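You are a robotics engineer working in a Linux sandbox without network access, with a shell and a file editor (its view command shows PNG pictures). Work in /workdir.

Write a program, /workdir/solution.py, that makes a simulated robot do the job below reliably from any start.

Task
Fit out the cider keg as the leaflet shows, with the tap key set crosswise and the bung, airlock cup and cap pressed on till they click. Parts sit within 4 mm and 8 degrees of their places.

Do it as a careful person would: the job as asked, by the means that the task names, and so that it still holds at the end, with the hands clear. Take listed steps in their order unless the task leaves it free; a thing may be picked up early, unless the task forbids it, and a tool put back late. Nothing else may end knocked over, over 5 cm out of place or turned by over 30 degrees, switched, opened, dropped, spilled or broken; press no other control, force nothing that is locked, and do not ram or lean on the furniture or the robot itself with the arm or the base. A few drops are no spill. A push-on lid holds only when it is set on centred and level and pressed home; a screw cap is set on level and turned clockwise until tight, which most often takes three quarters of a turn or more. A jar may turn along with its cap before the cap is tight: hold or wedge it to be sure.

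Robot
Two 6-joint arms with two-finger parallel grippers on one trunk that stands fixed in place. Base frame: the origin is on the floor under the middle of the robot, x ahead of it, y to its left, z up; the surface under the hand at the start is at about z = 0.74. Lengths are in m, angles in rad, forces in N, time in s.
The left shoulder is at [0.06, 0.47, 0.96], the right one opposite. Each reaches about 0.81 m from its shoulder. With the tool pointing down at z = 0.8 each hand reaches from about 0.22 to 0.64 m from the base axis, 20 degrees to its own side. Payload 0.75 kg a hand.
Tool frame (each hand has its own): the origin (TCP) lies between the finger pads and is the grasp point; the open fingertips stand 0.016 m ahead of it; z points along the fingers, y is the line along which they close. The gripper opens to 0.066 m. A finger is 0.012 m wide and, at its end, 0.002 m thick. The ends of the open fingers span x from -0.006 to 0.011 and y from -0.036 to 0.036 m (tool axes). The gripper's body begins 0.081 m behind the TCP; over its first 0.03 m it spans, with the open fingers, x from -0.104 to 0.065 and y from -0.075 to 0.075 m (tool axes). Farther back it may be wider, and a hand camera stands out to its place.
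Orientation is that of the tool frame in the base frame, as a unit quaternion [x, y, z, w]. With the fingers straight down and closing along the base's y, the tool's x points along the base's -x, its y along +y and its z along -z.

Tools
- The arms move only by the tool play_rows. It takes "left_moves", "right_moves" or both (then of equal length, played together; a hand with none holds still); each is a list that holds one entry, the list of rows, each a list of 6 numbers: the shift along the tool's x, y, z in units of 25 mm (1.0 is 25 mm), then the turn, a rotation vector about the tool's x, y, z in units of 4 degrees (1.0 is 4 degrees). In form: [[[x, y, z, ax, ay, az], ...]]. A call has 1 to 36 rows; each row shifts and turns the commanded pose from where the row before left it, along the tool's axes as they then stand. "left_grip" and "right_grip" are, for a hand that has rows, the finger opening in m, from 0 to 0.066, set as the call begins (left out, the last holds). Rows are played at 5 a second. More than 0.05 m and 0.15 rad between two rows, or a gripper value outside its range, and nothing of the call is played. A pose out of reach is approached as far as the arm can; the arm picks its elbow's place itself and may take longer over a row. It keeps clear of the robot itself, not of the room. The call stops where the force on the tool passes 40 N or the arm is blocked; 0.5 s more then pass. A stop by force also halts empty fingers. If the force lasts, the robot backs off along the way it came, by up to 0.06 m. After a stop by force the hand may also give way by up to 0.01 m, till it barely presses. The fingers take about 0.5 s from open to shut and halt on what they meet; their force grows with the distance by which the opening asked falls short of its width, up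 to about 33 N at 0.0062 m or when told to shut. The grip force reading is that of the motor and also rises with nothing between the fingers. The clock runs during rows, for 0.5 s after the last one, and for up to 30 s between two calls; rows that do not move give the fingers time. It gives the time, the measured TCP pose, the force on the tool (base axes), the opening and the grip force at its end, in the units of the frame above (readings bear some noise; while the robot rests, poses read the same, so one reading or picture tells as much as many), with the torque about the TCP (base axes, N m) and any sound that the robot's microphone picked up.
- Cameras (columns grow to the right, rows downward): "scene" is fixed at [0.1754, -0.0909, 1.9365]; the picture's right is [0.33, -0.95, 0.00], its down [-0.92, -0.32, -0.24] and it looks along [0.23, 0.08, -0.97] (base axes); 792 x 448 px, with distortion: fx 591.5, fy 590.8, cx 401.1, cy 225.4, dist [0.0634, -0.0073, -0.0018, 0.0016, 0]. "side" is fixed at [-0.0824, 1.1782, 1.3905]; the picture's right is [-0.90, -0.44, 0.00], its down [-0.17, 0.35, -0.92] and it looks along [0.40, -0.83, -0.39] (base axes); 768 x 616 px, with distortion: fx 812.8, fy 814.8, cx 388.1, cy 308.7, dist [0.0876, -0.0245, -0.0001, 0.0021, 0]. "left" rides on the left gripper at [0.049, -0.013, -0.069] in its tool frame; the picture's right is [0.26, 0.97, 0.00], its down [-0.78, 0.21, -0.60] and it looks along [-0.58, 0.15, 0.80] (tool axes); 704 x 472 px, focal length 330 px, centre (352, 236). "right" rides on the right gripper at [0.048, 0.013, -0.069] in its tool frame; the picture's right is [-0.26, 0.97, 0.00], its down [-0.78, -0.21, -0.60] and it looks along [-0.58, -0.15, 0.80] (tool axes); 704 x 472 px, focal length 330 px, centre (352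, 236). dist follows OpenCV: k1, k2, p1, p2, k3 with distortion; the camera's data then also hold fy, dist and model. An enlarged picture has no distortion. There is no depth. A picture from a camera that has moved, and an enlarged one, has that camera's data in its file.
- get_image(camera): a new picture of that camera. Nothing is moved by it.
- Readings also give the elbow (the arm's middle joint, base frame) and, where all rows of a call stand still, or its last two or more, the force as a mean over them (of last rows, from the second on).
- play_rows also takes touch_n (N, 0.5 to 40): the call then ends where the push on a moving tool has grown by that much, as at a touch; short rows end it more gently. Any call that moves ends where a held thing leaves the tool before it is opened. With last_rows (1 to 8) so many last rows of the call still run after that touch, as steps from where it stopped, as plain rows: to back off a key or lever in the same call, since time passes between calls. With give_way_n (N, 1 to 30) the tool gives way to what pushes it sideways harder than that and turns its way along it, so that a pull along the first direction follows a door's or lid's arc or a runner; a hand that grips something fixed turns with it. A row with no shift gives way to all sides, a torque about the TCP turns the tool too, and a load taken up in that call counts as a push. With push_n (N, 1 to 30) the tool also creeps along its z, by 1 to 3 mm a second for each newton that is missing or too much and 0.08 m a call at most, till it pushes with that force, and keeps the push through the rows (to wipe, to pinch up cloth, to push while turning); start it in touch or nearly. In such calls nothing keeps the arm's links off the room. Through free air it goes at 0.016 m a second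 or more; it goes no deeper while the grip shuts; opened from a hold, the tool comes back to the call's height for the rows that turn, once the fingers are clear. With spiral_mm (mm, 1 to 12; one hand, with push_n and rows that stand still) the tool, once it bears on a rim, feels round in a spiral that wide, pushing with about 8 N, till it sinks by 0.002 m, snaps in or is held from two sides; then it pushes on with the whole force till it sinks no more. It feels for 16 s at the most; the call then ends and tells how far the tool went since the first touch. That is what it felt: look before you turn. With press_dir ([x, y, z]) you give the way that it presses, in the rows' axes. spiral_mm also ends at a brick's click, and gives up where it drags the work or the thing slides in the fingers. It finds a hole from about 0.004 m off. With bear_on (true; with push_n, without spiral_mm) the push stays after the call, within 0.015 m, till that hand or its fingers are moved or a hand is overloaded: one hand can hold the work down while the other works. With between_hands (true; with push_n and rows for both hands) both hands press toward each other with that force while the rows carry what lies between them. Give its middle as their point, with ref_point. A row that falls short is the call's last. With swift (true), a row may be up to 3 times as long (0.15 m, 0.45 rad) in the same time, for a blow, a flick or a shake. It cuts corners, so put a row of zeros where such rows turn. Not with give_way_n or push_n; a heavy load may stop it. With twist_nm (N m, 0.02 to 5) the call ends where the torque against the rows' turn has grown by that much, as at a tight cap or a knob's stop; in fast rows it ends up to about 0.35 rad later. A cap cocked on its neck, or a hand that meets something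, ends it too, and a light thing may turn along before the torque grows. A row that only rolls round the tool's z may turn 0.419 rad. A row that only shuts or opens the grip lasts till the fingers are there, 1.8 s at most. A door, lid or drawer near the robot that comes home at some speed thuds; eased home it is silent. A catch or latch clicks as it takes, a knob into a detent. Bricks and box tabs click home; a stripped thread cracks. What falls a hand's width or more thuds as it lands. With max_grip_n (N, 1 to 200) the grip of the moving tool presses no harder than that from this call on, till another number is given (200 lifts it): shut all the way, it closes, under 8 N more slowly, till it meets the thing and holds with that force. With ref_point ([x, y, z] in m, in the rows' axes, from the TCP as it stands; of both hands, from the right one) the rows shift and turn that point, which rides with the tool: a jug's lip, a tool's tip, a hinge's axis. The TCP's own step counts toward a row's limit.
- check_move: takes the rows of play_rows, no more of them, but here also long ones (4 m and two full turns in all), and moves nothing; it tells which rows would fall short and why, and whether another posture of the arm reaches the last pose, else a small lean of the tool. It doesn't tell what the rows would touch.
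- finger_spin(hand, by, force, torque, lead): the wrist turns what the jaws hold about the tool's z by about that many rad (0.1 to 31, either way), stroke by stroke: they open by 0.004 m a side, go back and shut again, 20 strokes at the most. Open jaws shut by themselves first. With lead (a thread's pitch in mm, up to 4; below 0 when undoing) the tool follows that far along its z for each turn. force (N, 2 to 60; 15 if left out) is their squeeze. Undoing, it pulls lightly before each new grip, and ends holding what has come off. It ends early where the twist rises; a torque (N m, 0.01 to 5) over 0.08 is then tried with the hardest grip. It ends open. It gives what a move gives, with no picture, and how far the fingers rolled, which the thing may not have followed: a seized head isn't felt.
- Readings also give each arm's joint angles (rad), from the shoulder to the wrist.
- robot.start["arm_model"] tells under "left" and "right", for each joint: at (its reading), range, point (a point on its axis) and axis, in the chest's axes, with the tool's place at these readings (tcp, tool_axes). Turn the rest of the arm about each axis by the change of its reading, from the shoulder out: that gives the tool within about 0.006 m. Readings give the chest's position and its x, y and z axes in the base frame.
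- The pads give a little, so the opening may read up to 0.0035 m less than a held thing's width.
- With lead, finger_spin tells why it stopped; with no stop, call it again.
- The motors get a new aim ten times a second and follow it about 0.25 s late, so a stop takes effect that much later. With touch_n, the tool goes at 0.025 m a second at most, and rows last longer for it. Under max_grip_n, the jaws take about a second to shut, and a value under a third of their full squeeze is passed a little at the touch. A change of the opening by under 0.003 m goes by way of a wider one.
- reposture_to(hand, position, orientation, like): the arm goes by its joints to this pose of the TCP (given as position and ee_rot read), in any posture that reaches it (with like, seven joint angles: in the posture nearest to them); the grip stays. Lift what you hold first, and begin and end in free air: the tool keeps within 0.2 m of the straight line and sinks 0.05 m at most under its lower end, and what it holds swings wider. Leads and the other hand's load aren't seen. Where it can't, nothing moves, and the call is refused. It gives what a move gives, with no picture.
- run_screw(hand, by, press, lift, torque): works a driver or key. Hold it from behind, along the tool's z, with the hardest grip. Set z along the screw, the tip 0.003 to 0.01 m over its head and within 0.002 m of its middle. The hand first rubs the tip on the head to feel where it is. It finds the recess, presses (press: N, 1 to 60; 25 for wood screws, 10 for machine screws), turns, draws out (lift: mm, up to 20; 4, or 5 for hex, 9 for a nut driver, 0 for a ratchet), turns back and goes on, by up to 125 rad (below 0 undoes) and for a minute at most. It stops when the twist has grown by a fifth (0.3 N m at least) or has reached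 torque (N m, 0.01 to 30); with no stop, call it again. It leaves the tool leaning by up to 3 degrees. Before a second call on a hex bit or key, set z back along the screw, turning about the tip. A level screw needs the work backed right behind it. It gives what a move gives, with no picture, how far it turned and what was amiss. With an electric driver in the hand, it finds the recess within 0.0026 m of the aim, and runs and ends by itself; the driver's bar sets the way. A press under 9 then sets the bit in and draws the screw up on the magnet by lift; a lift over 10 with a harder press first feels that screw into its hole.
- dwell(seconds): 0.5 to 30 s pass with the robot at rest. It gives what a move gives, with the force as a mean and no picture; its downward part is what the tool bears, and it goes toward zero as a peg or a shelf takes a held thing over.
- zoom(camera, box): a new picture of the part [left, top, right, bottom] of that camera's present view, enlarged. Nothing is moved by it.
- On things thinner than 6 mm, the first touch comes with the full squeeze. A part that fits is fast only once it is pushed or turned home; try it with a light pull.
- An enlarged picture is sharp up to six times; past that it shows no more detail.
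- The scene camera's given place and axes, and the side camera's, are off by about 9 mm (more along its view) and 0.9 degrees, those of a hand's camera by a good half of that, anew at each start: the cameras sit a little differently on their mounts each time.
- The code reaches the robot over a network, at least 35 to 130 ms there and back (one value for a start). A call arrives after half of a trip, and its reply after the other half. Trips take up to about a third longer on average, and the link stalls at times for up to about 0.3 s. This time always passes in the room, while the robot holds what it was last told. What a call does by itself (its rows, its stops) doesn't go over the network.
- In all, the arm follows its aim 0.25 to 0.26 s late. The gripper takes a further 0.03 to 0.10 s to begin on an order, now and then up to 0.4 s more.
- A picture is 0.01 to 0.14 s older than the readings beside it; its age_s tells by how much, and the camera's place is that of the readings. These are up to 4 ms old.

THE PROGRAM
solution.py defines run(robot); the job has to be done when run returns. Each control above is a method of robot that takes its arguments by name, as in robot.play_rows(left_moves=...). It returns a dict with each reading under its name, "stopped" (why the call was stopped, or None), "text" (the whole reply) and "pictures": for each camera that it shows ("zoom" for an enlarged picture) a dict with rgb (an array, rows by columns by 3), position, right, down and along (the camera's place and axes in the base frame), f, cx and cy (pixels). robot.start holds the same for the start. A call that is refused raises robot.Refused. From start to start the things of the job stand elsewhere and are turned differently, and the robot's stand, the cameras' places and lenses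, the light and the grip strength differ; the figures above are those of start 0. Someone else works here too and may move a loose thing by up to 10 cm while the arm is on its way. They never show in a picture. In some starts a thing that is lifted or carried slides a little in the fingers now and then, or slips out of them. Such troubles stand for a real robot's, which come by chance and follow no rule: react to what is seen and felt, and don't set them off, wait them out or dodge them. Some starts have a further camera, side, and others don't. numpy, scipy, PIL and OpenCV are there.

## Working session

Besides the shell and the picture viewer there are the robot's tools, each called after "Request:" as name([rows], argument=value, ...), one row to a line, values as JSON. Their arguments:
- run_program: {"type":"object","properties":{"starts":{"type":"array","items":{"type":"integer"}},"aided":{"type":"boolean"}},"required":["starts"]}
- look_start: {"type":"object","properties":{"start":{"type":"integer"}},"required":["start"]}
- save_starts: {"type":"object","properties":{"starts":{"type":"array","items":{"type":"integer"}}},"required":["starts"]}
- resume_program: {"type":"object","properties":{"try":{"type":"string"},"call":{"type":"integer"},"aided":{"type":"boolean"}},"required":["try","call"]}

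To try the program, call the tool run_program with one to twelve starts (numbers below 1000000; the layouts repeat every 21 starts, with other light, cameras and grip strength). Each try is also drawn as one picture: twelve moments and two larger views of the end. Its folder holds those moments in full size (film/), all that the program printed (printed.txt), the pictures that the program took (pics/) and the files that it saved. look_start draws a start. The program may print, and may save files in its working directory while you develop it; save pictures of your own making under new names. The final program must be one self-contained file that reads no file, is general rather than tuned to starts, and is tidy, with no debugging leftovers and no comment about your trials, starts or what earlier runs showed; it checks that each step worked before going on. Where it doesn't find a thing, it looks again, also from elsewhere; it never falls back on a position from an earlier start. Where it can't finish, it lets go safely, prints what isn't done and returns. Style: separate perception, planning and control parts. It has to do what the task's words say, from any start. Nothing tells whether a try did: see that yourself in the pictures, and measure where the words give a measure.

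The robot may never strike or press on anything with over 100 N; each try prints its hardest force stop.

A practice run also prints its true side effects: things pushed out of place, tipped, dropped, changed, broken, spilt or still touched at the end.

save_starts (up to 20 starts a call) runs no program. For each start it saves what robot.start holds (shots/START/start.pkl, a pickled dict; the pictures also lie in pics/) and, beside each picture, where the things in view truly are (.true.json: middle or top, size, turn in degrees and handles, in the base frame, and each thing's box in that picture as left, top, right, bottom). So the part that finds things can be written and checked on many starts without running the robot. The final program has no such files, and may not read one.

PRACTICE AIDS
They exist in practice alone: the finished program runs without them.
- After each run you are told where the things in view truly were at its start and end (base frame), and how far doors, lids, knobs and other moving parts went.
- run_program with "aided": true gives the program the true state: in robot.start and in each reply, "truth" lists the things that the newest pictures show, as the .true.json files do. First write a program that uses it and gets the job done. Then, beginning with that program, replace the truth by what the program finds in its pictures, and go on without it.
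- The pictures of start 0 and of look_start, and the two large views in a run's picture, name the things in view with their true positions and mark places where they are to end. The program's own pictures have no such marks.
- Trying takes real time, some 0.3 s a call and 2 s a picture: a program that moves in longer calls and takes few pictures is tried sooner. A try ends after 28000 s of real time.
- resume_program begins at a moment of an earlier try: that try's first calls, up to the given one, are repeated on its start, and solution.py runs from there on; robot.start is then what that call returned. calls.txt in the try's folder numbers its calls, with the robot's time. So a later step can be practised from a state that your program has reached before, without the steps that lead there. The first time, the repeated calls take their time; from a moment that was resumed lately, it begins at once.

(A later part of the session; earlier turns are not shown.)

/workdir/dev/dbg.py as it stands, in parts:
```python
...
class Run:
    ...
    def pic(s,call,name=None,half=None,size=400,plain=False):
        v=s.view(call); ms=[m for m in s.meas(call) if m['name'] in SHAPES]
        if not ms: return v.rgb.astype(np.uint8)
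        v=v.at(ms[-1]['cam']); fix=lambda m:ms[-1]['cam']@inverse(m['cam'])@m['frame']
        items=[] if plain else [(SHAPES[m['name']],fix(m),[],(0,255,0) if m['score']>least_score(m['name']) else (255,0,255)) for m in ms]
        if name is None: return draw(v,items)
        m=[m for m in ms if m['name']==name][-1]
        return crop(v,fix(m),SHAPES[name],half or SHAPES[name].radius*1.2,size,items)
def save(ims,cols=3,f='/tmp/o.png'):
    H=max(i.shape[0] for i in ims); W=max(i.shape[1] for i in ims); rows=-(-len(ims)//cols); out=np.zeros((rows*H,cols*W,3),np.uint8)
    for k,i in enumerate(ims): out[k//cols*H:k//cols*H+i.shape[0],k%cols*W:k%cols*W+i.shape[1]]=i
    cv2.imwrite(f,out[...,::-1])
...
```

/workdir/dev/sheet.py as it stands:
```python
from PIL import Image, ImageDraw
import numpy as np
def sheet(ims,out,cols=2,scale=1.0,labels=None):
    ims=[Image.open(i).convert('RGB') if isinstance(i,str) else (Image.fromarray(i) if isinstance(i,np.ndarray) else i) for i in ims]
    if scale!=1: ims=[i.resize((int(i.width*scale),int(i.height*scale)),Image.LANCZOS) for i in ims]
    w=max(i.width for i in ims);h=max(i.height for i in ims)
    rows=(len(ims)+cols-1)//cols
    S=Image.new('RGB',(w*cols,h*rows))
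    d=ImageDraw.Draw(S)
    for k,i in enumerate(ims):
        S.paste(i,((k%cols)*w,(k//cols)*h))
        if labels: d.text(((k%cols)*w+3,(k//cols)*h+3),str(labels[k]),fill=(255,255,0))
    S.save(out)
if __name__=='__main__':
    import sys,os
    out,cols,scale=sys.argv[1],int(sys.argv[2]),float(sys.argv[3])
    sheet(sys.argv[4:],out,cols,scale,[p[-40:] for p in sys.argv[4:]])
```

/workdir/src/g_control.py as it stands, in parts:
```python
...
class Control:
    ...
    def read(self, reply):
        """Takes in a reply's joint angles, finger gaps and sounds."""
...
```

```bash
cd /workdir; grep -E "^#|TEXT|search|in seat|push|tap|watch" runs/056_start211/log.txt | grep -v "^Setback" | awk -F'#' '1' | sed -n '/FIT bung/,$p' | cut -c1-150 | head -230
```

```text
#199 t=285 FIT bung
#199 t=285 PICK bung
#199 t=285 GRASP bung L x0 z30 w36 p30 o58 c0.6
#205 SETBACK the bung is not where it was
#205 t=295 GET_CLEAR
#207 t=297 SURVEY
   #215 search scene bung [468.1 398.8 755.5] tilt 0
#219 t=302 SEARCH_BY_HAND
#219 t=302 FIT bung
#219 t=302 PICK bung
#219 t=302 GRASP bung L x0 z30 w36 p15 o58 c0.5
#230 t=318 INSERT bung o58 c0.3
      bung in seat: [0.7 -1.2 128.5] tilt [-0.0 -0.0] sd [0.7 0.6 0.7]
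      bung in seat: [-3.1 2.2 72.1] tilt [0.4 0.1] sd [0.5 0.5 0.5]
      bung in seat: [0.2 0.9 33.6] tilt [0.1 0.2] sd [0.5 0.5 0.5]
#238 t=331 WATCH right bung
      watch True dist 359 el 45 az -108
      bung in seat: [-1.1 0.6 32.5] tilt [-0.3 -0.1] sd [0.4 0.4 0.4]
#241 t=336 ENTER left bung
      bung in seat: [0.3 2.9 15.8] tilt [-0.2 -0.6] sd [0.3 0.4 0.3]
      bung in seat: [-0.1 0.9 30.9] tilt [-0.1 -0.0] sd [0.3 0.3 0.3]
      bung in seat: [-0.5 2.7 15.5] tilt [-0.1 -1.1] sd [0.3 0.3 0.3]
      bung in seat: [-2.5 1.0 29.2] tilt [0.2 -0.1] sd [0.3 0.3 0.3]
      bung in seat: [0.0 1.0 8.9] tilt [-0.3 0.3] sd [0.3 0.4 0.3]
   #267 TEXT heard: snap
     #267 push[-1.0 -1.0 -8.9] F[2.5 -4.7 10.4] lead[-2.0 36.2 8.9 -12.3 6.2 -0.1]
   #267 push l push moved[-0.6 0.4 -2.2][0.4 -0.0 -0.1] F[2.5 -4.7 10.4] lead[-2.0 36.2 8.9 -12.3 6.2 -0.1]
   #268 push l relax moved[-0.3 -0.3 -0.7][-0.0 0.2 0.0] F[-1.7 -0.7 -4.1] lead[0.0 -2.0 1.0 -2.0 -1.0 0.0]
      bung in seat: [-0.0 0.0 0.3] tilt [-0.1 -0.0] sd [0.2 0.2 0.4]
#272 t=363 SURVEY
#284 t=374 FIT cup
#284 t=374 PICK cup
#284 t=374 GRASP cup R x0 z58 w36 p55 o58 c7.6
#293 SETBACK the right hand is held up
#293 t=393 GET_CLEAR
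#298 t=401 SURVEY
#309 t=408 SEARCH_BY_HAND
#309 t=408 FIT cup
#309 t=408 PICK cup
#309 t=408 GRASP cup R x0 z58 w36 p50 o58 c8.4
#320 t=430 INSERT cup o58 c0.2
      cup in seat: [0.3 0.5 132.9] tilt [0.4 0.2] sd [0.6 0.5 0.7]
      cup in seat: [1.7 0.4 81.3] tilt [0.4 0.1] sd [0.5 0.5 0.7]
      cup in seat: [0.1 0.2 39.4] tilt [0.1 0.2] sd [0.4 0.4 0.5]
#331 t=441 WATCH left cup
      watch True dist 269 el 52 az 99
      cup in seat: [1.2 0.4 38.9] tilt [-0.1 -0.2] sd [0.3 0.6 0.4]
#334 t=446 ENTER right cup
      cup in seat: [0.2 -1.1 17.9] tilt [0.2 0.2] sd [0.3 0.6 0.3]
      cup in seat: [0.2 0.2 9.5] tilt [0.2 0.3] sd [0.3 0.6 0.3]
      cup in seat: [-0.2 -0.1 0.8] tilt [0.1 0.1] sd [0.3 0.3 0.4]
#346 t=457 TAP cup
      cup in seat: [-0.2 -0.1 0.8] tilt [0.1 0.1] sd [0.3 0.3 0.4]
      cup in seat: [-0.1 -0.2 0.7] tilt [0.1 0.1] sd [0.3 0.3 0.4]
      cup in seat: [-0.1 -0.2 0.8] tilt [0.1 0.1] sd [0.3 0.3 0.3]
     #361 tap[1.0 -0.5 1.7] F[-1.8 1.8 3.7] lead[0.0 20.4 0.0 0.0 0.0 2.0]
   #362 TEXT heard: snap, pop
     #362 tap[1.0 1.6 10.6] F[8.9 -9.7 3.2] lead[0.0 -17.2 -12.0 -1.0 7.0 4.0]
#363 t=481 PRESS bung
      bung in seat: [-0.0 0.2 0.3] tilt [0.0 0.1] sd [0.2 0.2 0.2]
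      bung in seat: [-0.0 0.2 0.3] tilt [0.0 0.1] sd [0.2 0.2 0.2]
      bung in seat: [-0.0 0.2 0.3] tilt [0.0 0.1] sd [0.2 0.2 0.2]
     #374 push[-1.6 -0.2 -69.3] F[-1.4 -0.4 12.5] lead[0.0 37.5 12.0 -25.6 3.2 7.4]
   #375 TEXT heard: snap
     #375 push[-1.8 0.0 -68.8] F[-3.4 -0.4 17.0] lead[-5.0 50.6 17.3 -36.9 6.7 -8.3]
   #375 push l push moved[-0.4 0.8 -0.1][0.8 -0.7 -0.5] F[-3.4 -0.4 17.0] lead[-5.0 50.6 17.3 -36.9 6.7 -8.3]
   #376 push l relax moved[0.0 0.2 -1.1][0.1 0.2 0.2] F[1.9 -0.5 -0.7] lead[0.0 -2.0 0.0 1.0 0.0 -5.0]
#378 t=501 SURVEY
#388 t=507 FIT bell
#388 t=507 PICK bell
#388 t=507 GRASP bell R x0 z41 w22 p40 o44 c0.5
#402 t=527 INSERT bell o44 c0.2
      bell in seat: [-0.7 1.0 98.0] tilt [0.3 0.2] sd [0.8 0.7 0.8]
      bell in seat: [-0.4 -0.9 59.7] tilt [-0.1 -0.3] sd [0.5 0.5 0.5]
#409 t=537 WATCH left bell
      watch True dist 291 el 43 az 114
      bell in seat: [-0.9 0.4 58.4] tilt [-0.5 0.3] sd [0.4 0.4 0.4]
#412 t=542 ENTER right bell
      bell in seat: [-0.1 1.7 33.6] tilt [0.2 0.3] sd [0.3 0.4 0.4]
      bell in seat: [-0.6 2.0 5.8] tilt [0.3 0.1] sd [0.3 0.3 0.3]
      bell in seat: [-0.2 1.1 0.0] tilt [-0.1 0.3] sd [0.3 0.3 0.4]
#423 t=552 SURVEY
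#434 t=564 FIT cap
#434 t=564 PICK cap
#434 t=564 GRASP cap R x0 z17 w42 p40 o64 c0.8
#446 t=582 INSERT cap o64 c0.2
      cap in seat: [-0.1 1.4 90.1] tilt [0.1 0.1] sd [0.7 0.6 0.8]
      cap in seat: [-1.3 1.0 61.6] tilt [0.2 -0.2] sd [0.5 0.5 0.5]
      cap in seat: [-0.4 0.5 28.0] tilt [0.1 -0.1] sd [0.4 0.4 0.4]
#454 t=593 WATCH left cap
      watch True dist 240 el 35 az 105
      cap in seat: [-0.9 0.2 22.9] tilt [0.2 -0.1] sd [0.3 0.4 0.3]
#457 t=598 ENTER right cap
   #460 TEXT heard: pop
#466 SETBACK the cap is not where it was
#466 t=606 GET_CLEAR
#468 t=608 SURVEY
#477 t=619 INSPECT cap
#477 t=619 WATCH left cap
      watch True dist 270 el 22 az 140
   #481 search scene cap False
#482 t=630 INSPECT bell
#482 t=630 WATCH left bell
      watch True dist 249 el 21 az 143
   #486 search scene bell False
#488 t=641 INSPECT cup
#488 t=641 WATCH left cup
      watch True dist 263 el 38 az 143
   #492 search scene cup False
#492 t=651 SEARCH_BY_HAND
   #495 search left cap False
   #495 search left bell False
   #496 search left cup False
   #502 search right cap False
   #502 search right bell False
   #506 search right cup False
   #509 search left cap False
   #509 search left bell False
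   #510 search left cup False
   #513 search right cap False
   #513 search right bell False
   #515 search right cup [652.2 633.5 780.3] tilt 2
   #518 search left cap False
   #518 search left bell False
   #521 search right cap False
   #521 search right bell False
#522 t=724 FIT cup
#522 t=724 PICK cup
#522 t=724 GRASP cup L x0 z58 w36 p30 o58 c0.3
#527 SETBACK the cup is not where it was
#527 t=730 GET_CLEAR
#529 t=732 SURVEY
   #536 search scene cap False
#536 t=736 INSPECT cap
#536 t=736 WATCH left cap
      watch True dist 385 el 51 az -151
   #540 search scene bell False
#540 t=745 INSPECT bell
#540 t=745 WATCH left bell
      watch True dist 375 el 52 az -145
   #545 search scene cup False
#545 t=753 INSPECT cup
#545 t=753 WATCH left cup
      watch True dist 264 el 35 az 149
#549 t=764 SEARCH_BY_HAND
   #551 search left cap False
   #551 search left bell False
   #551 search left cup False
   #554 search right cap False
   #554 search right bell False
   #555 search right cup False
   #559 search left cap False
   #559 search left bell False
   #560 search left cup False
   #563 search right cap False
   #563 search right bell False
   #566 search right cup [619.7 592.7 785.4] tilt 1
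   #569 search left cap False
   #569 search left bell False
   #572 search right cap False
   #572 search right bell False
#573 t=834 FIT cup
#573 t=834 PICK cup
#573 t=834 GRASP cup L x0 z58 w36 p30 o58 c0.2
#578 SETBACK the cup is not where it was
#578 t=839 GET_CLEAR
#580 t=841 SURVEY
   #587 search scene cap False
#587 t=845 INSPECT cap
#587 t=845 WATCH left cap
      watch True dist 352 el 56 az -137
   #591 search scene bell False
#591 t=854 INSPECT bell
#591 t=854 WATCH left bell
      watch True dist 359 el 56 az -146
   #596 search scene cup False
#596 t=863 INSPECT cup
#596 t=863 WATCH left cup
      watch True dist 293 el 33 az 149
#600 t=873 SEARCH_BY_HAND
   #602 search left cap False
   #602 search left bell False
   #603 search left cup False
   #606 search right cap False
   #606 search right bell False
   #606 search right cup False
   #609 search left cap False
   #609 search left bell False
   #609 search left cup False
   #612 search right cap False
   #612 search right bell False
   #612 search right cup False
   #615 search left cap False
   #615 search left bell False
   #615 search left cup False
   #619 search right cap False
   #619 search right bell False
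   #624 search right cup [365.2 386.5 758.3] tilt 89
#625 t=945 FIT cup
#625 t=945 PICK cup
#625 t=945 GRASP cup L x0 z58 w36 p70 o58 c2.7
#630 SETBACK the cup is not where it was
#630 t=954 GET_CLEAR
#632 t=956 SURVEY
   #639 search scene cap False
#639 t=963 INSPECT cap
#639 t=963 WATCH left cap
      watch True dist 291 el 77 az -74
   #643 search scene bell False
#643 t=972 INSPECT bell
#643 t=972 WATCH left bell
      watch True dist 303 el 73 az -116
   #648 search scene cup False
#648 t=981 INSPECT cup
#648 t=981 WATCH left cup
      watch True dist 273 el 37 az 156
#652 t=992 SEARCH_BY_HAND
   #654 search left cap False
   #654 search left bell False
   #654 search left cup False
   #657 search right cap False
   #657 search right bell False
   #657 search right cup False
   #660 search left cap False
   #660 search left bell False
   #661 search left cup False
   #664 search right cap False
   #664 search right bell False
   #664 search right cup False
   #667 search left cap False
```

```bash
cd /workdir; sed -n '/#454 t=593 WATCH/,/#492 t=651/p' runs/056_start211/log.txt | cut -c1-150; cat dev/dbg.py
```

```text
#454 t=593 WATCH left cap
   #455 move l 444mm short[2.7 -0.7 -0.8][0.0 0.2 -0.1] F[-6.6 2.7 -3.4]
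      watch True dist 240 el 35 az 105
   #456 see r/keg 0.71 n58 d[0.1 0.1 0.0][-0.1 0.1 0.0] sd[0.6 0.6 0.5]
   #456 see r/cup 0.74 n76 d[-0.0 -0.0 -0.2][0.0 -0.1 -0.0] sd[0.5 0.5 0.5]
   #456 see r/cap 0.92 n110 d[0.1 0.0 -0.0][-0.0 -0.0 0.0] sd[1.3 1.9 2.0]
   #457 see l/keg 0.90 n99 d[-0.5 0.2 -0.5][-0.0 0.0 -0.0] sd[1.0 0.8 0.8]
   #457 see l/cup 0.83 n81 d[-0.0 -0.1 0.1][-0.0 -0.0 -0.0] sd[0.6 0.6 0.6]
   #457 see l/cap 0.79 n52 d[-0.9 -1.3 0.5][-0.2 0.2 -0.0] sd[0.6 0.6 0.6]
      cap in seat: [-0.9 0.2 22.9] tilt [0.2 -0.1] sd [0.3 0.4 0.3]
#457 t=598 ENTER right cap
   #458 move r 11mm short[-0.1 0.0 -2.5][-0.2 0.1 -0.2] F[-2.5 -2.8 0.2]
   #459 move r 2mm short[0.9 -0.2 0.6][-0.1 0.1 0.0] F[2.5 2.5 4.4]
   #460 TEXT heard: pop
   #460 move r 5mm short[0.7 -1.1 -2.2][-0.3 -0.0 -0.1] F[2.5 4.9 8.2]
   #461 grip r 64 -> 64.6 F0
   #462 move r 55mm short[1.6 -1.3 -0.9][0.2 0.0 -0.1] F[8.1 13.7 2.1]
   #463 see r/keg 0.78 n53 d[0.1 -0.1 0.0][0.0 0.0 -0.1] sd[0.5 0.5 0.5]
   #463 see r/cup 0.76 n29 d[-0.0 -0.3 -0.0][0.0 0.0 0.0] sd[0.5 0.5 0.5]
   #463 see r/cap 0.25 n138 d[-0.7 0.8 4.3][-0.5 -0.6 -0.0] sd[0.6 0.6 3.0]
   #464 see l/keg 0.92 n98 d[0.1 0.2 -0.3][-0.1 0.0 -0.0] sd[0.6 0.6 0.5]
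   #464 see l/cup 0.87 n39 d[0.2 0.2 -0.0][-0.0 0.0 0.0] sd[0.5 0.5 0.5]
   #464 see l/cap 0.16 n142 d[-1.1 -0.3 2.8][0.1 -0.6 -0.1] sd[0.6 0.6 3.0]
   #465 see s/keg 0.87 n100 d[-0.1 -0.0 0.1][0.0 -0.0 0.1] sd[0.5 0.5 0.5]
   #465 see s/cup 0.00 n0 d[0.0 0.0 0.0][0.0 0.0 0.0] sd[0.5 0.5 0.5]
   #465 see s/cap 0.13 n70 d[-0.4 0.4 -2.2][-0.1 -0.5 -0.0] sd[0.7 0.6 3.0]
   #466 see r/cap 0.25 n139 d[-0.8 0.9 4.1][-0.2 -0.7 0.1] sd[0.6 0.6 3.0]
   #466 see r/cap 0.31 n140 d[-1.9 3.2 2.5][0.8 -3.2 -0.1] sd[1.6 1.6 5.0]
   #466 see r/cap 0.40 n117 d[-7.3 -3.1 -23.3][-5.7 1.4 -0.0] sd[3.4 3.4 9.4]
Setback: the cap is not where it was
#466 SETBACK the cap is not where it was
#466 t=606 GET_CLEAR
   #467 grip l 66 -> 66.0 F0
   #468 grip r 66 -> 64.6 F0
#468 t=608 SURVEY
   #469 move l 446mm short[-3.7 0.6 0.2][0.2 -0.3 0.4] F[6.4 4.1 2.7]
   #470 move r 678mm short[-1.2 1.5 1.2][-0.3 0.1 0.0] F[7.5 -4.4 4.0]
   #472 see s/keg 0.91 n160 d[-0.0 -0.2 0.1][0.1 -0.0 -0.0] sd[0.5 0.5 0.5]
   #473 see s/leaflet 0.91 n71 d[-0.0 -0.0 0.2][-0.1 -0.2 -0.0] sd[0.5 0.5 0.6]
   #474 see s/tall block 0.83 n132 d[0.4 -0.2 -0.1][-0.0 -0.0 0.2] sd[0.5 0.4 0.6]
   #475 see s/low block 0.82 n138 d[0.1 0.0 -0.2][-0.0 -0.0 0.0] sd[0.4 0.4 0.6]
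   #476 see s/key 0.81 n69 d[-0.2 -0.3 0.0][-0.0 0.0 0.0] sd[0.5 0.5 0.7]
   #477 see s/bung 0.68 n59 d[0.1 0.1 0.0][-0.0 0.0 0.0] sd[0.5 0.5 0.5]
#477 t=619 INSPECT cap
#477 t=619 WATCH left cap
   #478 move l 449mm short[-1.6 -3.1 -9.9][1.1 0.7 -0.3] F[1.2 0.4 5.4]
      watch True dist 270 el 22 az 140
   #479 see l/keg 0.89 n96 d[0.2 -0.5 1.0][-0.1 -0.1 -0.1] sd[0.9 1.1 1.0]
   #480 see l/cap 0.33 n127 d[-2.5 -2.1 -9.0][0.4 -3.1 0.2] sd[1.9 1.9 4.0]
   #480 see l/cap 0.30 n117 d[-2.9 -4.4 10.3][2.0 3.4 0.1] sd[1.9 1.9 4.0]
   #480 see l/cap 0.30 n136 d[-1.6 -0.8 4.0][-3.5 -4.6 0.9] sd[1.9 1.9 4.0]
   #480 see l/cap 0.33 n127 d[-2.5 -2.1 -9.0][0.4 -3.1 0.2] sd[1.9 1.9 4.0]
   #481 move l 444mm short[-2.9 2.8 7.3][-0.3 -1.4 0.1] F[-0.3 -0.8 -6.1]
   #481 search scene cap False
   #482 see s/bell 0.07 n122 d[0.2 -0.3 0.0][0.0 0.0 0.1] sd[0.5 0.5 0.7]
#482 t=630 INSPECT bell
#482 t=630 WATCH left bell
   #483 move l 468mm short[-1.5 -0.9 2.0][-0.5 0.4 -0.5] F[0.4 0.2 4.4]
      watch True dist 249 el 21 az 143
   #484 see l/keg 0.90 n105 d[-0.3 -0.5 0.4][-0.0 -0.1 -0.2] sd[0.8 1.0 0.9]
   #485 see l/bell 0.37 n104 d[-4.2 -4.7 -6.9][2.0 -0.4 -0.1] sd[1.9 1.9 4.0]
   #485 see l/bell 0.38 n97 d[-1.8 -3.2 1.1][4.1 3.1 0.0] sd[1.9 1.9 4.0]
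   #485 see l/bell 0.37 n105 d[-4.1 -4.6 -6.7][2.1 -0.1 0.4] sd[1.9 1.9 4.0]
   #485 see l/bell 0.38 n97 d[-1.8 -3.2 1.1][4.0 3.0 0.1] sd[1.9 1.9 4.0]
   #486 move l 471mm short[-0.8 0.3 -4.3][-0.4 0.4 0.2] F[1.0 -0.8 -6.6]
   #486 search scene bell False
   #487 see s/thermometer 0.83 n96 d[0.1 -0.1 0.0][0.0 0.0 0.0] sd[0.5 0.5 0.6]
   #488 see s/cup 0.27 n153 d[0.3 -0.3 0.1][0.1 0.1 0.0] sd[0.5 0.5 0.5]
#488 t=641 INSPECT cup
#488 t=641 WATCH left cup
   #489 move l 469mm short[-0.3 0.8 0.7][0.2 -0.2 -0.2] F[0.0 0.1 4.8]
      watch True dist 263 el 38 az 143
   #490 see l/keg 0.93 n110 d[-0.5 0.7 -0.6][-0.0 -0.0 0.0] sd[1.0 0.9 0.9]
   #491 see l/cup 0.36 n155 d[-0.1 1.6 -0.5][2.4 0.5 0.1] sd[1.9 1.9 4.0]
   #491 see l/cup 0.32 n158 d[0.5 1.0 -5.9][1.5 -0.8 0.0] sd[1.9 1.9 4.0]
   #491 see l/cup 0.36 n156 d[-0.3 1.5 0.1][2.1 0.3 0.0] sd[1.9 1.9 4.0]
   #491 see l/cup 0.35 n156 d[-0.3 1.5 0.1][2.0 0.4 0.1] sd[1.9 1.9 4.0]
   #492 move l 470mm short[0.6 0.4 -1.5][-0.3 0.3 0.5] F[0.7 0.4 -5.4]
   #492 search scene cup False
#492 t=651 SEARCH_BY_HAND
import sys,pickle,glob,time,json
sys.path.insert(0,'/workdir/dev')
from sheet import sheet
for f in sorted(glob.glob('/workdir/src/*.py')): exec(compile(open(f).read(),f,'exec'),globals())
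np.set_printoptions(precision=2,suppress=True,linewidth=200)
def draw(view,items,scale=1,gamma=0.8):
    im=(255*(np.clip(view.rgb,0,255)/255.)**gamma).astype(np.uint8)
    if scale!=1: im=cv2.resize(im,None,fx=scale,fy=scale,interpolation=cv2.INTER_CUBIC)
    for shape,frame,covers,col in items:
        px=view.pixel_size(apply(frame,shape.middle))
        P,_=visible_edges(view,shape,frame,covers,max(4*px/scale,0.0004))
        for u in (view.project(apply(frame,P))+.5)*scale-.5: cv2.circle(im,tuple(int(round(x*16)) for x in u),12,col,-1,cv2.LINE_AA,4)
    return im
def tool_of(r,h): return pose(r[h+'_position'],Rotation.from_quat(r[h+'_ee_rot']).as_matrix())
def keg_true(t):
    a=t['yaw']*DEG; c=np.array(t['centre'])-0.02725*np.array([np.cos(a),np.sin(a),0]); c[2]=0.74
    return pose(c,rot_about(2,a))
NAMES={'keg':'oak keg','key':'tap key','thermometer':'dial thermometer','bell':'airlock bell','bung':'bored bung','cup':'airlock cup','cap':'airlock cap','low block':'low fitting block','tall block':'tall fitting block','leaflet':'leaflet'}
def true_pose(n,t):
    if n=='keg': return keg_true(t)
    R=rot_about(2,t['yaw']*DEG)@rot_about(0,t.get('tilt',0)*DEG)
    return pose(np.array(t['centre'])-R@SHAPES[n].middle,R)
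def scene_data(s): return pickle.load(open(glob.glob(f'/workdir/runs/0[01][09]_start{s}/data.pkl')[0],'rb'))
def crop(view,T,shape,half=0.05,size=200,items=None):
    a,_=view.aimed(apply(T,shape.middle),half,2*half/size); return draw(a,items if items is not None else [(shape,T,[],(0,255,0))],1)
class Run:
    def __init__(s,name):
        s.dir=glob.glob(f'/workdir/runs/*{name}')[-1]; s.T=pickle.load(open(s.dir+'/trace.pkl','rb')); s.n=int(s.dir.split('start')[-1])
    def view(s,call):
        k,a,rec=s.T['calls'][call-1]; c,p=next(iter(rec['pictures'].items()))
        f=glob.glob(f'{s.dir}/pics/{call:03d}_*.png')+glob.glob(f'{s.dir}/pics/{call+1:03d}_*.png')[:0]
        f=s.files()[sum(len(r[2]['pictures']) for r in s.T['calls'][:call-1])]
        v=View.of(dict(p,rgb=cv2.imread(f)[...,::-1])); v.camera=a['camera']; return v
    def files(s): return [f for f in sorted(glob.glob(s.dir+'/pics/*.png'),key=lambda f:int(f.split('/')[-1].split('_')[0])) if not f.split('/')[-1].startswith('000')]
    def meas(s,call,name=None): return [m for m in s.T['meas'] if m['call']==call and name in (None,m['name'])]
    def belief(s,m):
        st=pickle.load(open('/workdir/shots/0/start.pkl','rb')); B=Belief({h:Kinematics(h,st) for h in SIDES})
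        for k,v in m['value'].items(): B.put(k,v,spread(MM,DEG),m['parent'][k])
        for h in SIDES: B.arms[h].shoulder=B.value[h+' shoulder'][:3,3]
        B.joints,B.opening=dict(m['joints']),dict(m['opening']); return B
    def pic(s,call,name=None,half=None,size=400,plain=False):
        v=s.view(call); ms=[m for m in s.meas(call) if m['name'] in SHAPES]
        if not ms: return v.rgb.astype(np.uint8)
        v=v.at(ms[-1]['cam']); fix=lambda m:ms[-1]['cam']@inverse(m['cam'])@m['frame']
        items=[] if plain else [(SHAPES[m['name']],fix(m),[],(0,255,0) if m['score']>least_score(m['name']) else (255,0,255)) for m in ms]
        if name is None: return draw(v,items)
        m=[m for m in ms if m['name']==name][-1]
        return crop(v,fix(m),SHAPES[name],half or SHAPES[name].radius*1.2,size,items)
def save(ims,cols=3,f='/tmp/o.png'):
    H=max(i.shape[0] for i in ims); W=max(i.shape[1] for i in ims); rows=-(-len(ims)//cols); out=np.zeros((rows*H,cols*W,3),np.uint8)
    for k,i in enumerate(ims): out[k//cols*H:k//cols*H+i.shape[0],k%cols*W:k%cols*W+i.shape[1]]=i
    cv2.imwrite(f,out[...,::-1])
START0=pickle.load(open('/workdir/shots/0/start.pkl','rb'))
def joint_log(R,side):
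    """per play_rows call: integrated command (up to the unknown start), joints, torques"""
    A=Kinematics(side,START0); C=None; out=[]
    for i,(k,a,r) in enumerate(R.T['calls']):
        if k not in('play_rows','dwell'): continue
        rows=a.get(side+'_moves',[[]])[0]
        if C is None: C=np.eye(4)
        Cs=[]
        for w in rows: w=np.array(w); C=C@pose(w[:3]*0.025,rot(w[3:]*4*DEG)); Cs.append(C)
        q=np.array(r[side+'_joint angles'])[MOVING_JOINTS]
        out.append(dict(call=i+1,C=C,Cs=Cs,q=q,t=r['time'],tau=A.jacobian(q).T@np.r_[r[side+'_contact_force'],r[side+'_moment']],n=len(rows),stopped=r['stopped']))
    return A,out
```

```bash
cd /workdir; cat src/e_sight.py src/d_belief.py
```

```text
# ======================================================================================
# Perception: finding things and keeping track of them
# ======================================================================================

TABLE_LOW, TABLE_HIGH = np.array([0.17, -0.68]), np.array([0.92, 0.68])
CELL = 2.5 * MM

# Colours as log(red / green) and log(blue / green), less those of the table, and how many
# times as strong they can look.
TINTS = {"keg": (0.42, -0.39, 1.2), "tall block": (0.26, -0.26, 1.2), "low block": (0.23, -0.23, 1.2),
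         "key": (0.39, -0.36, 1.2), "thermometer": (0.13, -0.08, 2.2), "bung": (0.67, -0.36, 1.3),
         "cup": (0.08, -0.06, 3.2), "bell": (0.28, -0.72, 1.5), "cap": (0.84, -0.11, 1.4),
         "leaflet": (0.13, -0.1, 2.0)}
BRASS = -0.62


def turns_of(tilt, headings=(0,), roll=0):
    """Rotations that roll a thing about its axis, tilt it, and turn it to each heading (all in degrees)."""
    return rot_about(2, np.array(headings) * DEG) @ rot_about(0, tilt * DEG) @ rot_about(2, roll * DEG)


# The ways a thing can rest.
ANY_WAY, HALF_WAY = range(0, 360, 15), range(0, 180, 15)
STANDING = [turns_of(0), turns_of(180)]
RESTS = {"keg": [turns_of(0, range(0, 360, 10))], "tall block": [turns_of(0, range(0, 180, 8))],
         "low block": [turns_of(0, range(0, 90, 10))], "leaflet": [turns_of(0, range(-126, -50, 4))],
         "key": [turns_of(0, HALF_WAY), turns_of(180, HALF_WAY), turns_of(84, ANY_WAY), turns_of(60, ANY_WAY, 90)],
         "thermometer": [*STANDING, turns_of(74, ANY_WAY)],
         "bung": [*STANDING, turns_of(66, ANY_WAY), turns_of(90, ANY_WAY)],
         **{name: [*STANDING, turns_of(90, ANY_WAY)] for name in ("cup", "bell", "cap")}}

# The radii of the mouths of the parts that look much the same either way up.
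MOUTHS = {"bell": 9 * MM, "cap": 18.3 * MM}

# Where the key can be on its block: in one of the holes, or lying on top.
KEY_TURNS = pose(rotation=turns_of(0, range(0, 180, 30)))
KEY_HOLES = (pose(np.array([[33, 0, 48], [-33, 0, 48]]) * MM)[:, None] @ KEY_TURNS).reshape(-1, 4, 4)
IN_HOLE = spread(0.7 * MM, (1 * DEG, 1 * DEG, 10 * DEG))
ON_BLOCK = np.array([(x, y, 72) for x in (33, -33) for y in (15, -15)]) * MM

# The largest pixel with which each camera is still of use.
COARSEST = {"scene": 4 * MM, "left": 2.5 * MM, "right": 2.5 * MM}
ENOUGH_EDGES, SURE = 25, 0.7 * MM
FIT_NOISE = spread(0.2 * MM, 0.15 * DEG)
READING_NOISE = spread(0.35 * MM, 0.1 * DEG)
SLID = spread((3 * MM, 0.2 * MM, 3 * MM), (1 * DEG, 5 * DEG, 1 * DEG))
TIPPED = spread(0, (0, 2.3 * DEG, 0))
ASKEW = spread((1.5 * MM, 1.5 * MM, 4 * MM), 4 * DEG)


def least_score(name):
    """The share of its edges that a thing must show; glass and steel stand out the least."""
    return {"cup": 0.36, "thermometer": 0.43}.get(name, 0.5)


@functools.lru_cache(None)
def filling(name):
    """Points all through a thing, in its own frame."""
    shape = SHAPES[name]
    points = np.random.default_rng(0).uniform(shape.low, shape.high, (6000, 3))
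    return points[shape.distance(points) < 0][:500]


def resting(name, turn, spot, level=TABLE_Z):
    """The pose of a thing that rests on a level, turned so, with its middle over the spot."""
    shape = SHAPES[name]
    lowest = shape.low[2] if turn[2, 2] > 0.999 else (shape.edges(np.ones(3), 2 * MM)[0] @ turn[2]).min()
    return pose(np.r_[spot[:2] - (turn @ shape.middle)[:2], level - lowest], turn)


def within_reach(points, margin=0.0):
    """Whether points are on that part of the table where the loose things can be."""
    x, y = points[..., 0] - margin, np.abs(points[..., 1]) - margin
    return (x < 0.8) & (y < 0.62) & (x + y < 1.25)


def colour_logs(rgb):
    """Red and blue against green, the brightness, and whether the colour is washed out."""
    red, green, blue = np.moveaxis(np.log(rgb + 10), -1, 0)
    return np.stack([red - green, blue - green, (red + green + blue) / 3, rgb[..., 0] > BURNT], -1)


def likeness(name, colours):
    """How well colours, less that of the table round them, go with a thing (0 to 1)."""
    tint, most = np.array(TINTS[name][:2]), TINTS[name][2]
    strength = np.linalg.norm(tint)
    least = 0.8 - 0.13 / strength * colours[..., 3]
    nearest = np.clip(colours[..., :2] @ tint / (tint @ tint), least, most)[..., None] * tint
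    alike = np.exp(-0.5 * np.sum((colours[..., :2] - nearest) ** 2, -1) / (0.028 + 0.11 * strength) ** 2)
    return alike * np.clip(colours[..., 2] / 0.16, 0, 1) if SHAPES[name].clear else alike


def rings(view, centre, radii):
    """The brightness round level circles, one row for each radius."""
    ways = rot_about(2, np.arange(0, 360, 3) * DEG)[:, :, 0]
    return view.sample(view.project(centre + np.array(radii)[:, None, None] * ways)).mean(-1)


def way_up(view, name, frame):
    """A factor for how well the upper end of a standing part goes with its being that way up.

    A mouth is darker than its rim, and the thermometer's face bears marks.
    """
    shape, upright = SHAPES[name], frame[2, 2] > 0
    if name in MOUTHS:
        top, mouth = apply(frame, shape.middle) + shape.middle[2] * UP, MOUTHS[name]
        shades = rings(view, top, [0.3 * mouth, 0.7 * mouth, (mouth + shape.high[0]) / 2])
        return 0.7 if (np.median(shades[:2]) < 0.9 * np.median(shades[2])) == upright else 1
    if name == "thermometer":
        shades = rings(view, apply(frame, (76 if upright else 62) * MM * UP), np.arange(9, 17, 0.5) * MM)
        smooth = np.median([np.roll(shades, by, 1) for by in range(-6, 7)], 0)
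        marked = np.mean(shades < 0.9 * smooth) > 0.075
        return 0.4 if marked != upright else 1.25 if marked else 1
    return 1


def colouring(view, name, frame, covers, ground):
    """How well the colours within a thing's outline go with it (0 to 1). The key's plug is of brass."""
    inside = apply(frame, filling(name))
    inside = inside[~hidden(inside, view.eye, covers) & view.contains(view.project(inside))]
    if len(inside) < 60:
        return 0.0
    colours = colour_logs(view.sample(view.project(inside)[None]))[0] - ground
    share = min(1, likeness(name, colours).mean() / 0.3)
    if name == "key":
        wooden = hidden(inside, view.eye, [(Shape(SHAPES[name].solids[1]), frame, 0)])
        share *= min(1, np.mean((colours[:, 1] > BRASS) == wooden) / 0.85) ** 2
    return share


class TableMap:
    """What a view shows of the table, as colours on a level grid."""

    def __init__(self, view, covers):
        self.view = view
        self.grid = np.stack(np.meshgrid(*(np.arange(a, b, CELL) for a, b in zip(TABLE_LOW, TABLE_HIGH)),
                                         TABLE_Z, indexing="ij"), -1)[:, :, 0]
        pixels = view.project(self.grid)
        coarse = self.grid[::2, ::2]
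        behind = hidden(coarse.reshape(-1, 3), view.eye, covers).reshape(coarse.shape[:2])
        behind = behind.repeat(2, 0).repeat(2, 1)[:len(pixels), :pixels.shape[1]]
        self.free = view.contains(pixels) & ~behind
        logs = colour_logs(view.sample(pixels))
        usual = np.median(logs[self.free], 0) if self.free.any() else np.zeros(4)
        bare = (self.free & (np.linalg.norm(logs[..., :2] - usual[:2], axis=-1) < 0.06))[..., None].astype(np.float32)
        sums = cv2.GaussianBlur(np.concatenate([logs * bare, bare], -1), (0, 0), 16)
        self.ground = (sums[..., :4] + 0.01 * usual) / (sums[..., 4:] + 0.01)
        self.colours = logs - self.ground
        plain = cv2.findNonZero(cv2.erode(bare[..., 0].astype(np.uint8), np.ones((9, 9))))
        self.table = np.zeros(self.free.shape, np.uint8)
        if plain is not None:
            cv2.fillConvexPoly(self.table, cv2.convexHull(plain), 1)

    def ground_at(self, point):
        behind = self.view.on_level(self.view.project(point), TABLE_Z)
        i, j = np.clip(((behind[:2] - TABLE_LOW) / CELL).astype(int), 0, np.array(self.free.shape) - 1)
        return self.ground[i, j]

    def spots(self, name, count):
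        """The likeliest places of a thing's middle, by its colour and size."""
        shape = SHAPES[name]
        alike = (likeness(name, self.colours) * self.free * (name == "leaflet" or self.table)).astype(np.float32)
        size = 0.3 * np.prod((shape.high - shape.low)[:2]) ** 0.5 / CELL
        score = cv2.GaussianBlur(alike, (0, 0), size) - cv2.GaussianBlur(alike, (0, 0), 2.5 * size)
        peaks = (score >= cv2.dilate(score, np.ones((4 * int(size) + 1,) * 2))) & (score > 0.04)
        points = self.grid[peaks][np.argsort(-score[peaks])]
        spots = [self.view.on_level(self.view.project(point), TABLE_Z + shape.middle[2]) for point in points]
        return [spot for spot in spots if name == "leaflet" or within_reach(spot)][:count]


class Sight:
    """Takes pictures and enters what they show into the belief.

    refuted: for each thing, the places where it was believed to be and then proved not to be.
    """

    def __init__(self, robot, belief):
        self.robot, self.belief, self.refuted = robot, belief, {name: [] for name in SHAPES}
        self.lenses = {camera: View.of(robot.start["pictures"][camera]) for camera in ("scene", *SIDES)}
        belief.put("scene camera", self.lenses["scene"].frame, SCENE_CAMERA_ERROR)
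        self.mounts = {side: inverse(belief[side]) @ self.lenses[side].frame for side in SIDES}
        self.arms_as_read = copy.deepcopy(belief.arms)
        for side in SIDES:
            belief.put(side + " camera", self.mounts[side], HAND_CAMERA_ERROR, side)
            belief.put(side + " fingers", np.eye(4), spread(1e-5, 1e-5), side)

    def view(self, camera, point=None, half_width=None):
        """A new picture, enlarged round a point if one is given."""
        lens = self.lenses[camera].at(self.belief[camera + " camera"])
        half, middle = lens.size / 2, lens.size / 2
        if point is not None:
            half = half * np.clip(half_width / lens.pixel_size(point) / half.min(), 1 / 6, 1)
            middle = np.clip(lens.project(point), half, lens.size - half)
        if camera in SIDES and half[0] > 0.45 * lens.size[0]:
            picture = self.robot.get_image(camera=camera)["pictures"][camera]
        else:
            window = np.clip(np.r_[middle - half, middle + half], 0, np.tile(lens.size, 2)).round(1)
            picture = self.robot.zoom(camera=camera, box=window.tolist())["pictures"]["zoom"]
        view = View.of(picture)
        if camera in SIDES:
            joints = self.arms_as_read[camera].joints(view.frame @ inverse(self.mounts[camera]))
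            if np.abs(joints - self.belief.joints[camera]).max() < 0.05:
                self.belief.joints[camera] = joints
        view.camera = camera
        return view

    def aligned(self, view):
        return view.at(self.belief[view.camera + " camera"])

    def covers(self, camera, *but):
        """What may stand between a camera and a thing."""
        arms = [(*link, 1.5 * MM if side == camera else 8 * MM) for side in SIDES for link in self.belief.body(side)]
        return arms + [(*thing, 1.2 * MM) for thing in self.belief.things(*but)]

    def match(self, view, name, shape, covers, noise):
        """Fits a thing near where it is expected. Returns the fit and its prior covariance."""
        expected = self.belief[name]
        prior = self.belief.doubt(name, view.camera + " camera") + noise
        view, middle = self.aligned(view), apply(expected, shape.middle)
        to_middle = lever(middle - expected[:3, 3])[:3]
        across = view.frame[:3, :2].T @ to_middle
        doubt = np.sqrt(np.linalg.eigvalsh(across @ prior @ across.T)[-1])
        starts = [expected]
        if doubt > 0.8 * MM:
            cell = max(shape.radius / 70, doubt / 14, view.pixel_size(middle))
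            starts += [frame for _, frame in scan(view, shape, [expected], 3.5 * doubt, cell, covers)]
        reach = np.clip(3 * doubt, 1.5 * MM, max(shape.radius / 14, 2.5 * MM))
        fits = [fit_pose([view], shape, start, expected, prior, covers, reach) for start in starts]
        for fit in fits:
            step = step_between(expected, fit.frame)
            surprise = max(step @ np.linalg.solve(prior, step) - 9, 0)
            fit.score *= np.exp(-surprise / 60) * min(fit.count / ENOUGH_EDGES, 1)
        return max(fits, key=lambda fit: fit.score), prior

    def measure(self, view, name):
        """Corrects the belief by a thing's place in the view. False if it isn't there, None if it is hidden."""
        noise = FIT_NOISE if self.belief.parent[name] == view.camera else FIT_NOISE + READING_NOISE
        fit, prior = self.match(view, name, SHAPES[name], self.covers(view.camera, name), noise)
        loose = name in PARTS and self.belief.parent[name] is None
        if fit.score < (least_score(name) - 0.04 if loose else max(least_score(name), 0.41)):
            return None if fit.count < ENOUGH_EDGES else False
        self.learn(view, name, fit, prior)
        return True

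    def learn(self, view, name, fit, prior):
        """Takes in a fit. From afar a part's distance is unsure, but it can't be sunk in the table."""
        self.belief.learn(name, view.camera + " camera", fit, prior)
        if name in PARTS and self.belief.parent[name] is None and view.camera == "scene":
            frame, eye = self.belief[name], self.aligned(view).eye
            sunk = resting(name, frame[:3, :3], frame[:3, 3])[2, 3] - frame[2, 3]
            way = eye - apply(frame, SHAPES[name].middle)
            self.belief.value[name] = shifted(frame, max(sunk - 1 * MM, 0) * way / way[2])

    def check(self, camera, name):
        """Measures a thing in a new picture that is enlarged round it."""
        shape = SHAPES[name]
        doubt = np.sqrt(np.diag(self.belief.doubt(name, camera + " camera"))[:3].max())
        middle = apply(self.belief[name], shape.middle)
        return self.measure(self.view(camera, middle, 1.1 * shape.radius + 3 * doubt + 5 * MM), name)

    def faces(self, camera, point):
        lens = self.lenses[camera].at(self.belief[camera + " camera"])
        return lens.contains(lens.project(point), 40) and lens.pixel_size(point) < COARSEST[camera]

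    def unsure(self, name, base):
        return np.linalg.eigvalsh(self.belief.doubt(name, base)[:2, :2])[-1] > SURE ** 2

    def confirm(self, side, names):
        """Measures things with the hands' cameras and returns those that aren't there.

        The scene camera is asked too if one isn't seen, or if the last one's place beside the
        first is unsure. A hand's own camera misjudges how a clear part tips in its fingers.
        """
        view = self.view(side)
        found = {name: [self.measure(view, name)] for name in names}
        middle = np.mean([apply(self.belief[name], SHAPES[name].middle) for name in names], 0)
        for camera in (other(side), "scene"):
            wanted = camera in SIDES or not all(map(any, found.values())) or self.unsure(names[-1], names[0])
            if wanted and self.faces(camera, middle):
                view = self.view(camera, middle, 0.13)
                if camera in SIDES and SHAPES[names[-1]].clear and self.belief.parent[names[-1]] == side:
                    self.belief.loosen(names[-1], TIPPED, PAD)
                for name in names:
                    found[name].append(self.measure(view, name))
        return [name for name in names if False in found[name] and True not in found[name]]

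    def track(self, side, name):
        """Measures a part in a hand or in its seat, searching wider if it has shifted. False if it isn't seen."""
        view, covariance = self.view(side), self.belief.covariance.copy()
        doubt, pivot = (SLID, PAD) if self.belief.parent[name] in SIDES else (ASKEW, None)
        for share in (0, 1, 4):
            self.belief.loosen(name, share * doubt, pivot)
            if self.measure(view, name):
                return True
        self.belief.covariance = covariance
        return False

    def measure_fingers(self, view):
        """Finds where a hand's camera sits by the fingers in its picture. False if they don't show well."""
        name, camera = view.camera + " fingers", view.camera + " camera"
        shape, expected = finger_ends(round(self.belief.opening[view.camera] / MM, 1)), self.belief[name]
        prior = self.belief.doubt(name, camera) + spread(0.1 * MM, 0.1 * DEG)
        view = self.aligned(view)
        fit = max((fit_pose([view], shape, start, expected, prior, reach=1.5 * MM)
                   for start in silhouettes(view, shape, expected, 26 * MM)), key=lambda fit: fit.score)
        if fit.score > 0.88:
            self.belief.learn(name, camera, fit, prior)
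        return fit.score > 0.88

    def table_map(self, view, *but):
        covers = [(shape, frame, margin + 4 * MM) for shape, frame, margin in self.covers(view.camera, *but)]
        return TableMap(self.aligned(view), [*covers, (STAND, np.eye(4), 15 * MM)])

    def in_view(self, camera, points, belief):
        """Which of the points a camera has a clear view of."""
        lens = self.lenses[camera].at(belief[camera + " camera"])
        covers = [(*thing, 15 * MM) for thing in belief.things("cup") + belief.body("left") + belief.body("right")]
        near = np.linalg.norm(points - lens.eye, axis=1) < COARSEST[camera] * lens.focal
        seen = near & lens.contains(lens.project(points), 25)
        seen[seen] = ~hidden(points[seen], lens.eye, covers)
        return seen

    def search(self, view, name):
        """Looks for a thing all over the table, and for the key also on its block. False if it isn't there."""
        shape, table, best = SHAPES[name], self.table_map(view, name), None
        spots = [(spot, TABLE_Z) for spot in table.spots(name, 7) if not any(
            np.linalg.norm(apply(frame, known.middle) - spot) < 25 * MM for known, frame in self.belief.things())]
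        if name == "key" and "tall block" in self.belief:
            spots += [(point + 12 * MM * UP, point[2]) for point in apply(self.belief["tall block"], ON_BLOCK)
                      if self.faces(view.camera, point)]
        for spot, level in spots:
            close = self.view(view.camera, spot, 1.5 * shape.radius + 20 * MM)
            fit, prior = self.recognise(self.aligned(close), view.camera, name, spot, level, table.ground_at(spot))
            fit.score *= 0.85 ** sum(np.linalg.norm(place - spot) < 40 * MM for place in self.refuted[name])
            if best is None or fit.score > best[0].score:
                best = fit, prior, close, level
            if fit.score > (0.51 if shape.clear else 0.65):
                break
        if best is None or best[0].score < least_score(name):
            return False
        fit, prior, close, level = best
        turn = fit.frame[:3, :3] if name in PARTS else rot_about(2, heading_of(fit.frame))
        self.belief.put(name, resting(name, turn, apply(fit.frame, shape.middle), level), prior)
        prior = self.belief.doubt(name, view.camera + " camera") + FIT_NOISE
        fit = fit_pose([self.aligned(close)], shape, fit.frame, self.belief[name], prior,
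                       self.covers(view.camera, name), 2 * MM)
        self.learn(view, name, fit, prior)
        return True

    def search_on(self, camera, name, base, frames, doubt):
        """Looks for a part near some poses on another thing. False if it isn't there."""
        if base not in self.belief:
            return False
        middle = np.mean([apply(self.belief[base] @ frame, SHAPES[name].middle) for frame in frames], 0)
        view, scores = self.view(camera, middle, 70 * MM + 2 * np.sqrt(doubt[0, 0])), []
        for frame in frames:
            self.belief.put(name, frame, doubt, base)
            scores.append(self.match(view, name, SHAPES[name], self.covers(camera, name), FIT_NOISE)[0].score)
        self.belief.put(name, frames[np.argmax(scores)], doubt, base)
        if not self.measure(view, name):
            self.belief.drop(name)
        return name in self.belief

    def recognise(self, view, camera, name, spot, level, ground):
        """The best fit of a thing near a spot, over all the ways that it can rest, and its prior covariance."""
        shape, covers, best = SHAPES[name], self.covers(camera, name), (Fit(None, None, 0.0, 0), None)
        cell, reach = max(shape.radius / 45, 0.7 * MM), 0.6 * shape.radius + 10 * MM
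        for turns in RESTS[name]:
            frames = [resting(name, turn, spot, level) for turn in turns]
            tilt = round(angle_between(turns[0, :, 2], UP) / DEG)
            upright, standing = tilt == 0, tilt % 180 == 0
            height, sway = (2.5 * MM, (7 if tilt % 90 else 2) * DEG) if name in PARTS else (0.3 * MM, 0.1 * DEG)
            height += 5 * MM * (name == "thermometer" and upright)
            usual = name == "thermometer" or (not standing if name == "key" else upright)
            rest = spread((50 * MM, 50 * MM, height), (sway, sway, 10 * DEG))
            slack = rest + self.level_doubt(camera, spot)
            for _, start in scan(view, shape, frames, reach, cell, covers, 9 if name == "key" else 3):
                turn = min(turns, key=lambda turn: -np.sum(turn * start[:3, :3]))
                middle = view.on_level(view.project(apply(start, shape.middle)), apply(frames[0], shape.middle)[2])
                expected = resting(name, turn, middle, level)
                fit = fit_pose([view], shape, expected, expected, slack, covers, 6 * cell, 4)
                fit.score *= colouring(view, name, fit.frame, covers, ground) * min(1, fit.count / 40)
                fit.score *= (1 if usual else 0.9) * (way_up(view, name, fit.frame) if standing else 1)
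                fit.score *= name == "leaflet" or within_reach(apply(fit.frame, shape.middle), 20 * MM)
                if fit.score > best[0].score:
                    best = fit, rest
        return best

    def level_doubt(self, camera, point):
        """The covariance of the table's pose at a point, as a camera sees it."""
        frame, slope = self.belief.locate(camera + " camera")
        slope = lever(point - frame[:3, 3]) @ slope
        return slope @ self.belief.covariance @ slope.T


# ======================================================================================
# Perception: what is known of the arms, the cameras and the things
# ======================================================================================

JOINT_ERRORS = np.diag((np.array([1.5, 0.5, 0.6, 3.0, 2.0, 3.0]) * DEG) ** 2)
SHOULDER_ERROR = spread((9 * MM, 3 * MM, 1.5 * MM), 0)
HAND_CAMERA_ERROR = spread(7 * MM, 0.55 * DEG)
SCENE_CAMERA_ERROR = spread(12 * MM, 0.8 * DEG)


class Belief:
    """A Kalman filter over the arms' errors, the camera mounts and the poses of things.

    Each pose is kept in the frame of its parent: the room (None), a hand or another thing.
    A hand's entry is its arm's six joint offsets.
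    """

    def __init__(self, arms):
        self.arms, self.joints, self.opening = arms, {}, {}
        self.value, self.parent, self.slot, self.covariance = {}, {}, {}, np.zeros((0, 0))
        for side, arm in arms.items():
            self.put(side, np.zeros(6), JOINT_ERRORS)
            self.put(side + " shoulder", pose(arm.shoulder), SHOULDER_ERROR)

    def put(self, name, value, covariance, parent=None):
        """Enters a thing anew, forgetting what was known of it."""
        if name not in self.slot:
            self.slot[name] = slice(len(self.covariance), len(self.covariance) + 6)
            self.covariance = np.pad(self.covariance, (0, 6))
        slot = self.slot[name]
        self.covariance[slot], self.covariance[:, slot] = 0, 0
        self.covariance[slot, slot] = covariance
        self.value[name], self.parent[name] = value, parent

    def drop(self, name):
        self.value.pop(name, None)

    def __contains__(self, name):
        return name in self.value and (self.parent[name] is None or self.parent[name] in self)

    def __getitem__(self, name):
        return self.locate(name)[0]

    def locate(self, name):
        """The pose in the room, and how it moves with the filter's state."""
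        slope = np.zeros((6, len(self.covariance)))
        if name is None:
            return np.eye(4), slope
        if name in self.arms:
            joints = self.joints[name] + self.value[name]
            slope[:, self.slot[name]] = self.arms[name].jacobian(joints)
            slope[:, self.slot[name + " shoulder"]] = np.eye(6)
            return self.arms[name].tool(joints), slope
        base, slope = self.locate(self.parent[name])
        frame = base @ self.value[name]
        slope = lever(frame[:3, 3] - base[:3, 3]) @ slope
        slope[:, self.slot[name]] = np.kron(np.eye(2), base[:3, :3])
        return frame, slope

    def rides_on(self, name, base):
        return name is not None and (name == base or self.rides_on(self.parent[name], base))

    def riders(self, base):
        """The known things that move with a hand or a thing, itself included."""
        return [name for name in SHAPES if name in self and self.rides_on(name, base)]

    def things(self, *but):
        """Every known thing as (shape, pose)."""
        return [(shape, self[name]) for name, shape in SHAPES.items() if name in self and name not in but]

    def body(self, side):
        return self.arms[side].body(self.joints[side] + self.value[side], self.opening[side])

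    def posed(self, side, joints):
        """The belief as it would be with an arm at other true joint angles."""
        belief = copy.copy(self)
        belief.joints = {**self.joints, side: joints - self.value[side]}
        return belief

    def relative(self, name, viewer):
        """The thing's pose in the room, and how it moves with the state as seen from the viewer."""
        (frame, slope), (base, base_slope) = self.locate(name), self.locate(viewer)
        return frame, slope - lever(frame[:3, 3] - base[:3, 3]) @ base_slope

    def doubt(self, name, viewer):
        """The covariance of the thing's pose as seen from the viewer, in the room's axes."""
        slope = self.relative(name, viewer)[1]
        return slope @ self.covariance @ slope.T

    def loosen(self, name, covariance, pivot=None):
        """Allows for the thing having moved, round a pivot; both are given in its parent's frame."""
        if pivot is not None:
            shift = lever(self.value[name][:3, 3] - pivot)
            covariance = shift @ covariance @ shift.T
        self.covariance[self.slot[name], self.slot[name]] += covariance

    def learn(self, name, viewer, fit, prior):
        """Takes in a fit of the thing as seen from the viewer, made under that prior covariance."""
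        frame, slope = self.relative(name, viewer)
        gain = self.covariance @ slope.T @ np.linalg.inv(prior)
        step = step_between(frame, fit.frame)
        change = gain @ step
        curvature = spread(0.03 * np.linalg.norm(step[:3]), 0.03 * np.linalg.norm(step[3:]))
        self.covariance = self.covariance - gain @ (prior - fit.covariance - curvature) @ gain.T
        for key, value in self.value.items():
            part = change[self.slot[key]]
            self.value[key] = value + part if key in self.arms else nudged(value, part)
        for side, arm in self.arms.items():
            arm.shoulder = self.value[side + " shoulder"][:3, 3]
```

```bash
cd /workdir; cat > /tmp/v.py <<'EOF'
exec(open('/workdir/dev/dbg.py').read())
R=Run('056_start211')
ims=[R.pic(456,'cap',0.05,400),R.pic(457,'cap',0.05,400),R.pic(463,'cap',0.05,400),R.pic(464,'cap',0.05,400,plain=True),R.pic(480,'cap',0.05,400,plain=True),R.pic(491,'cup',0.06,400,plain=True)]
save(ims,3)
EOF
python /tmp/v.py
```

```text
(no output)
```

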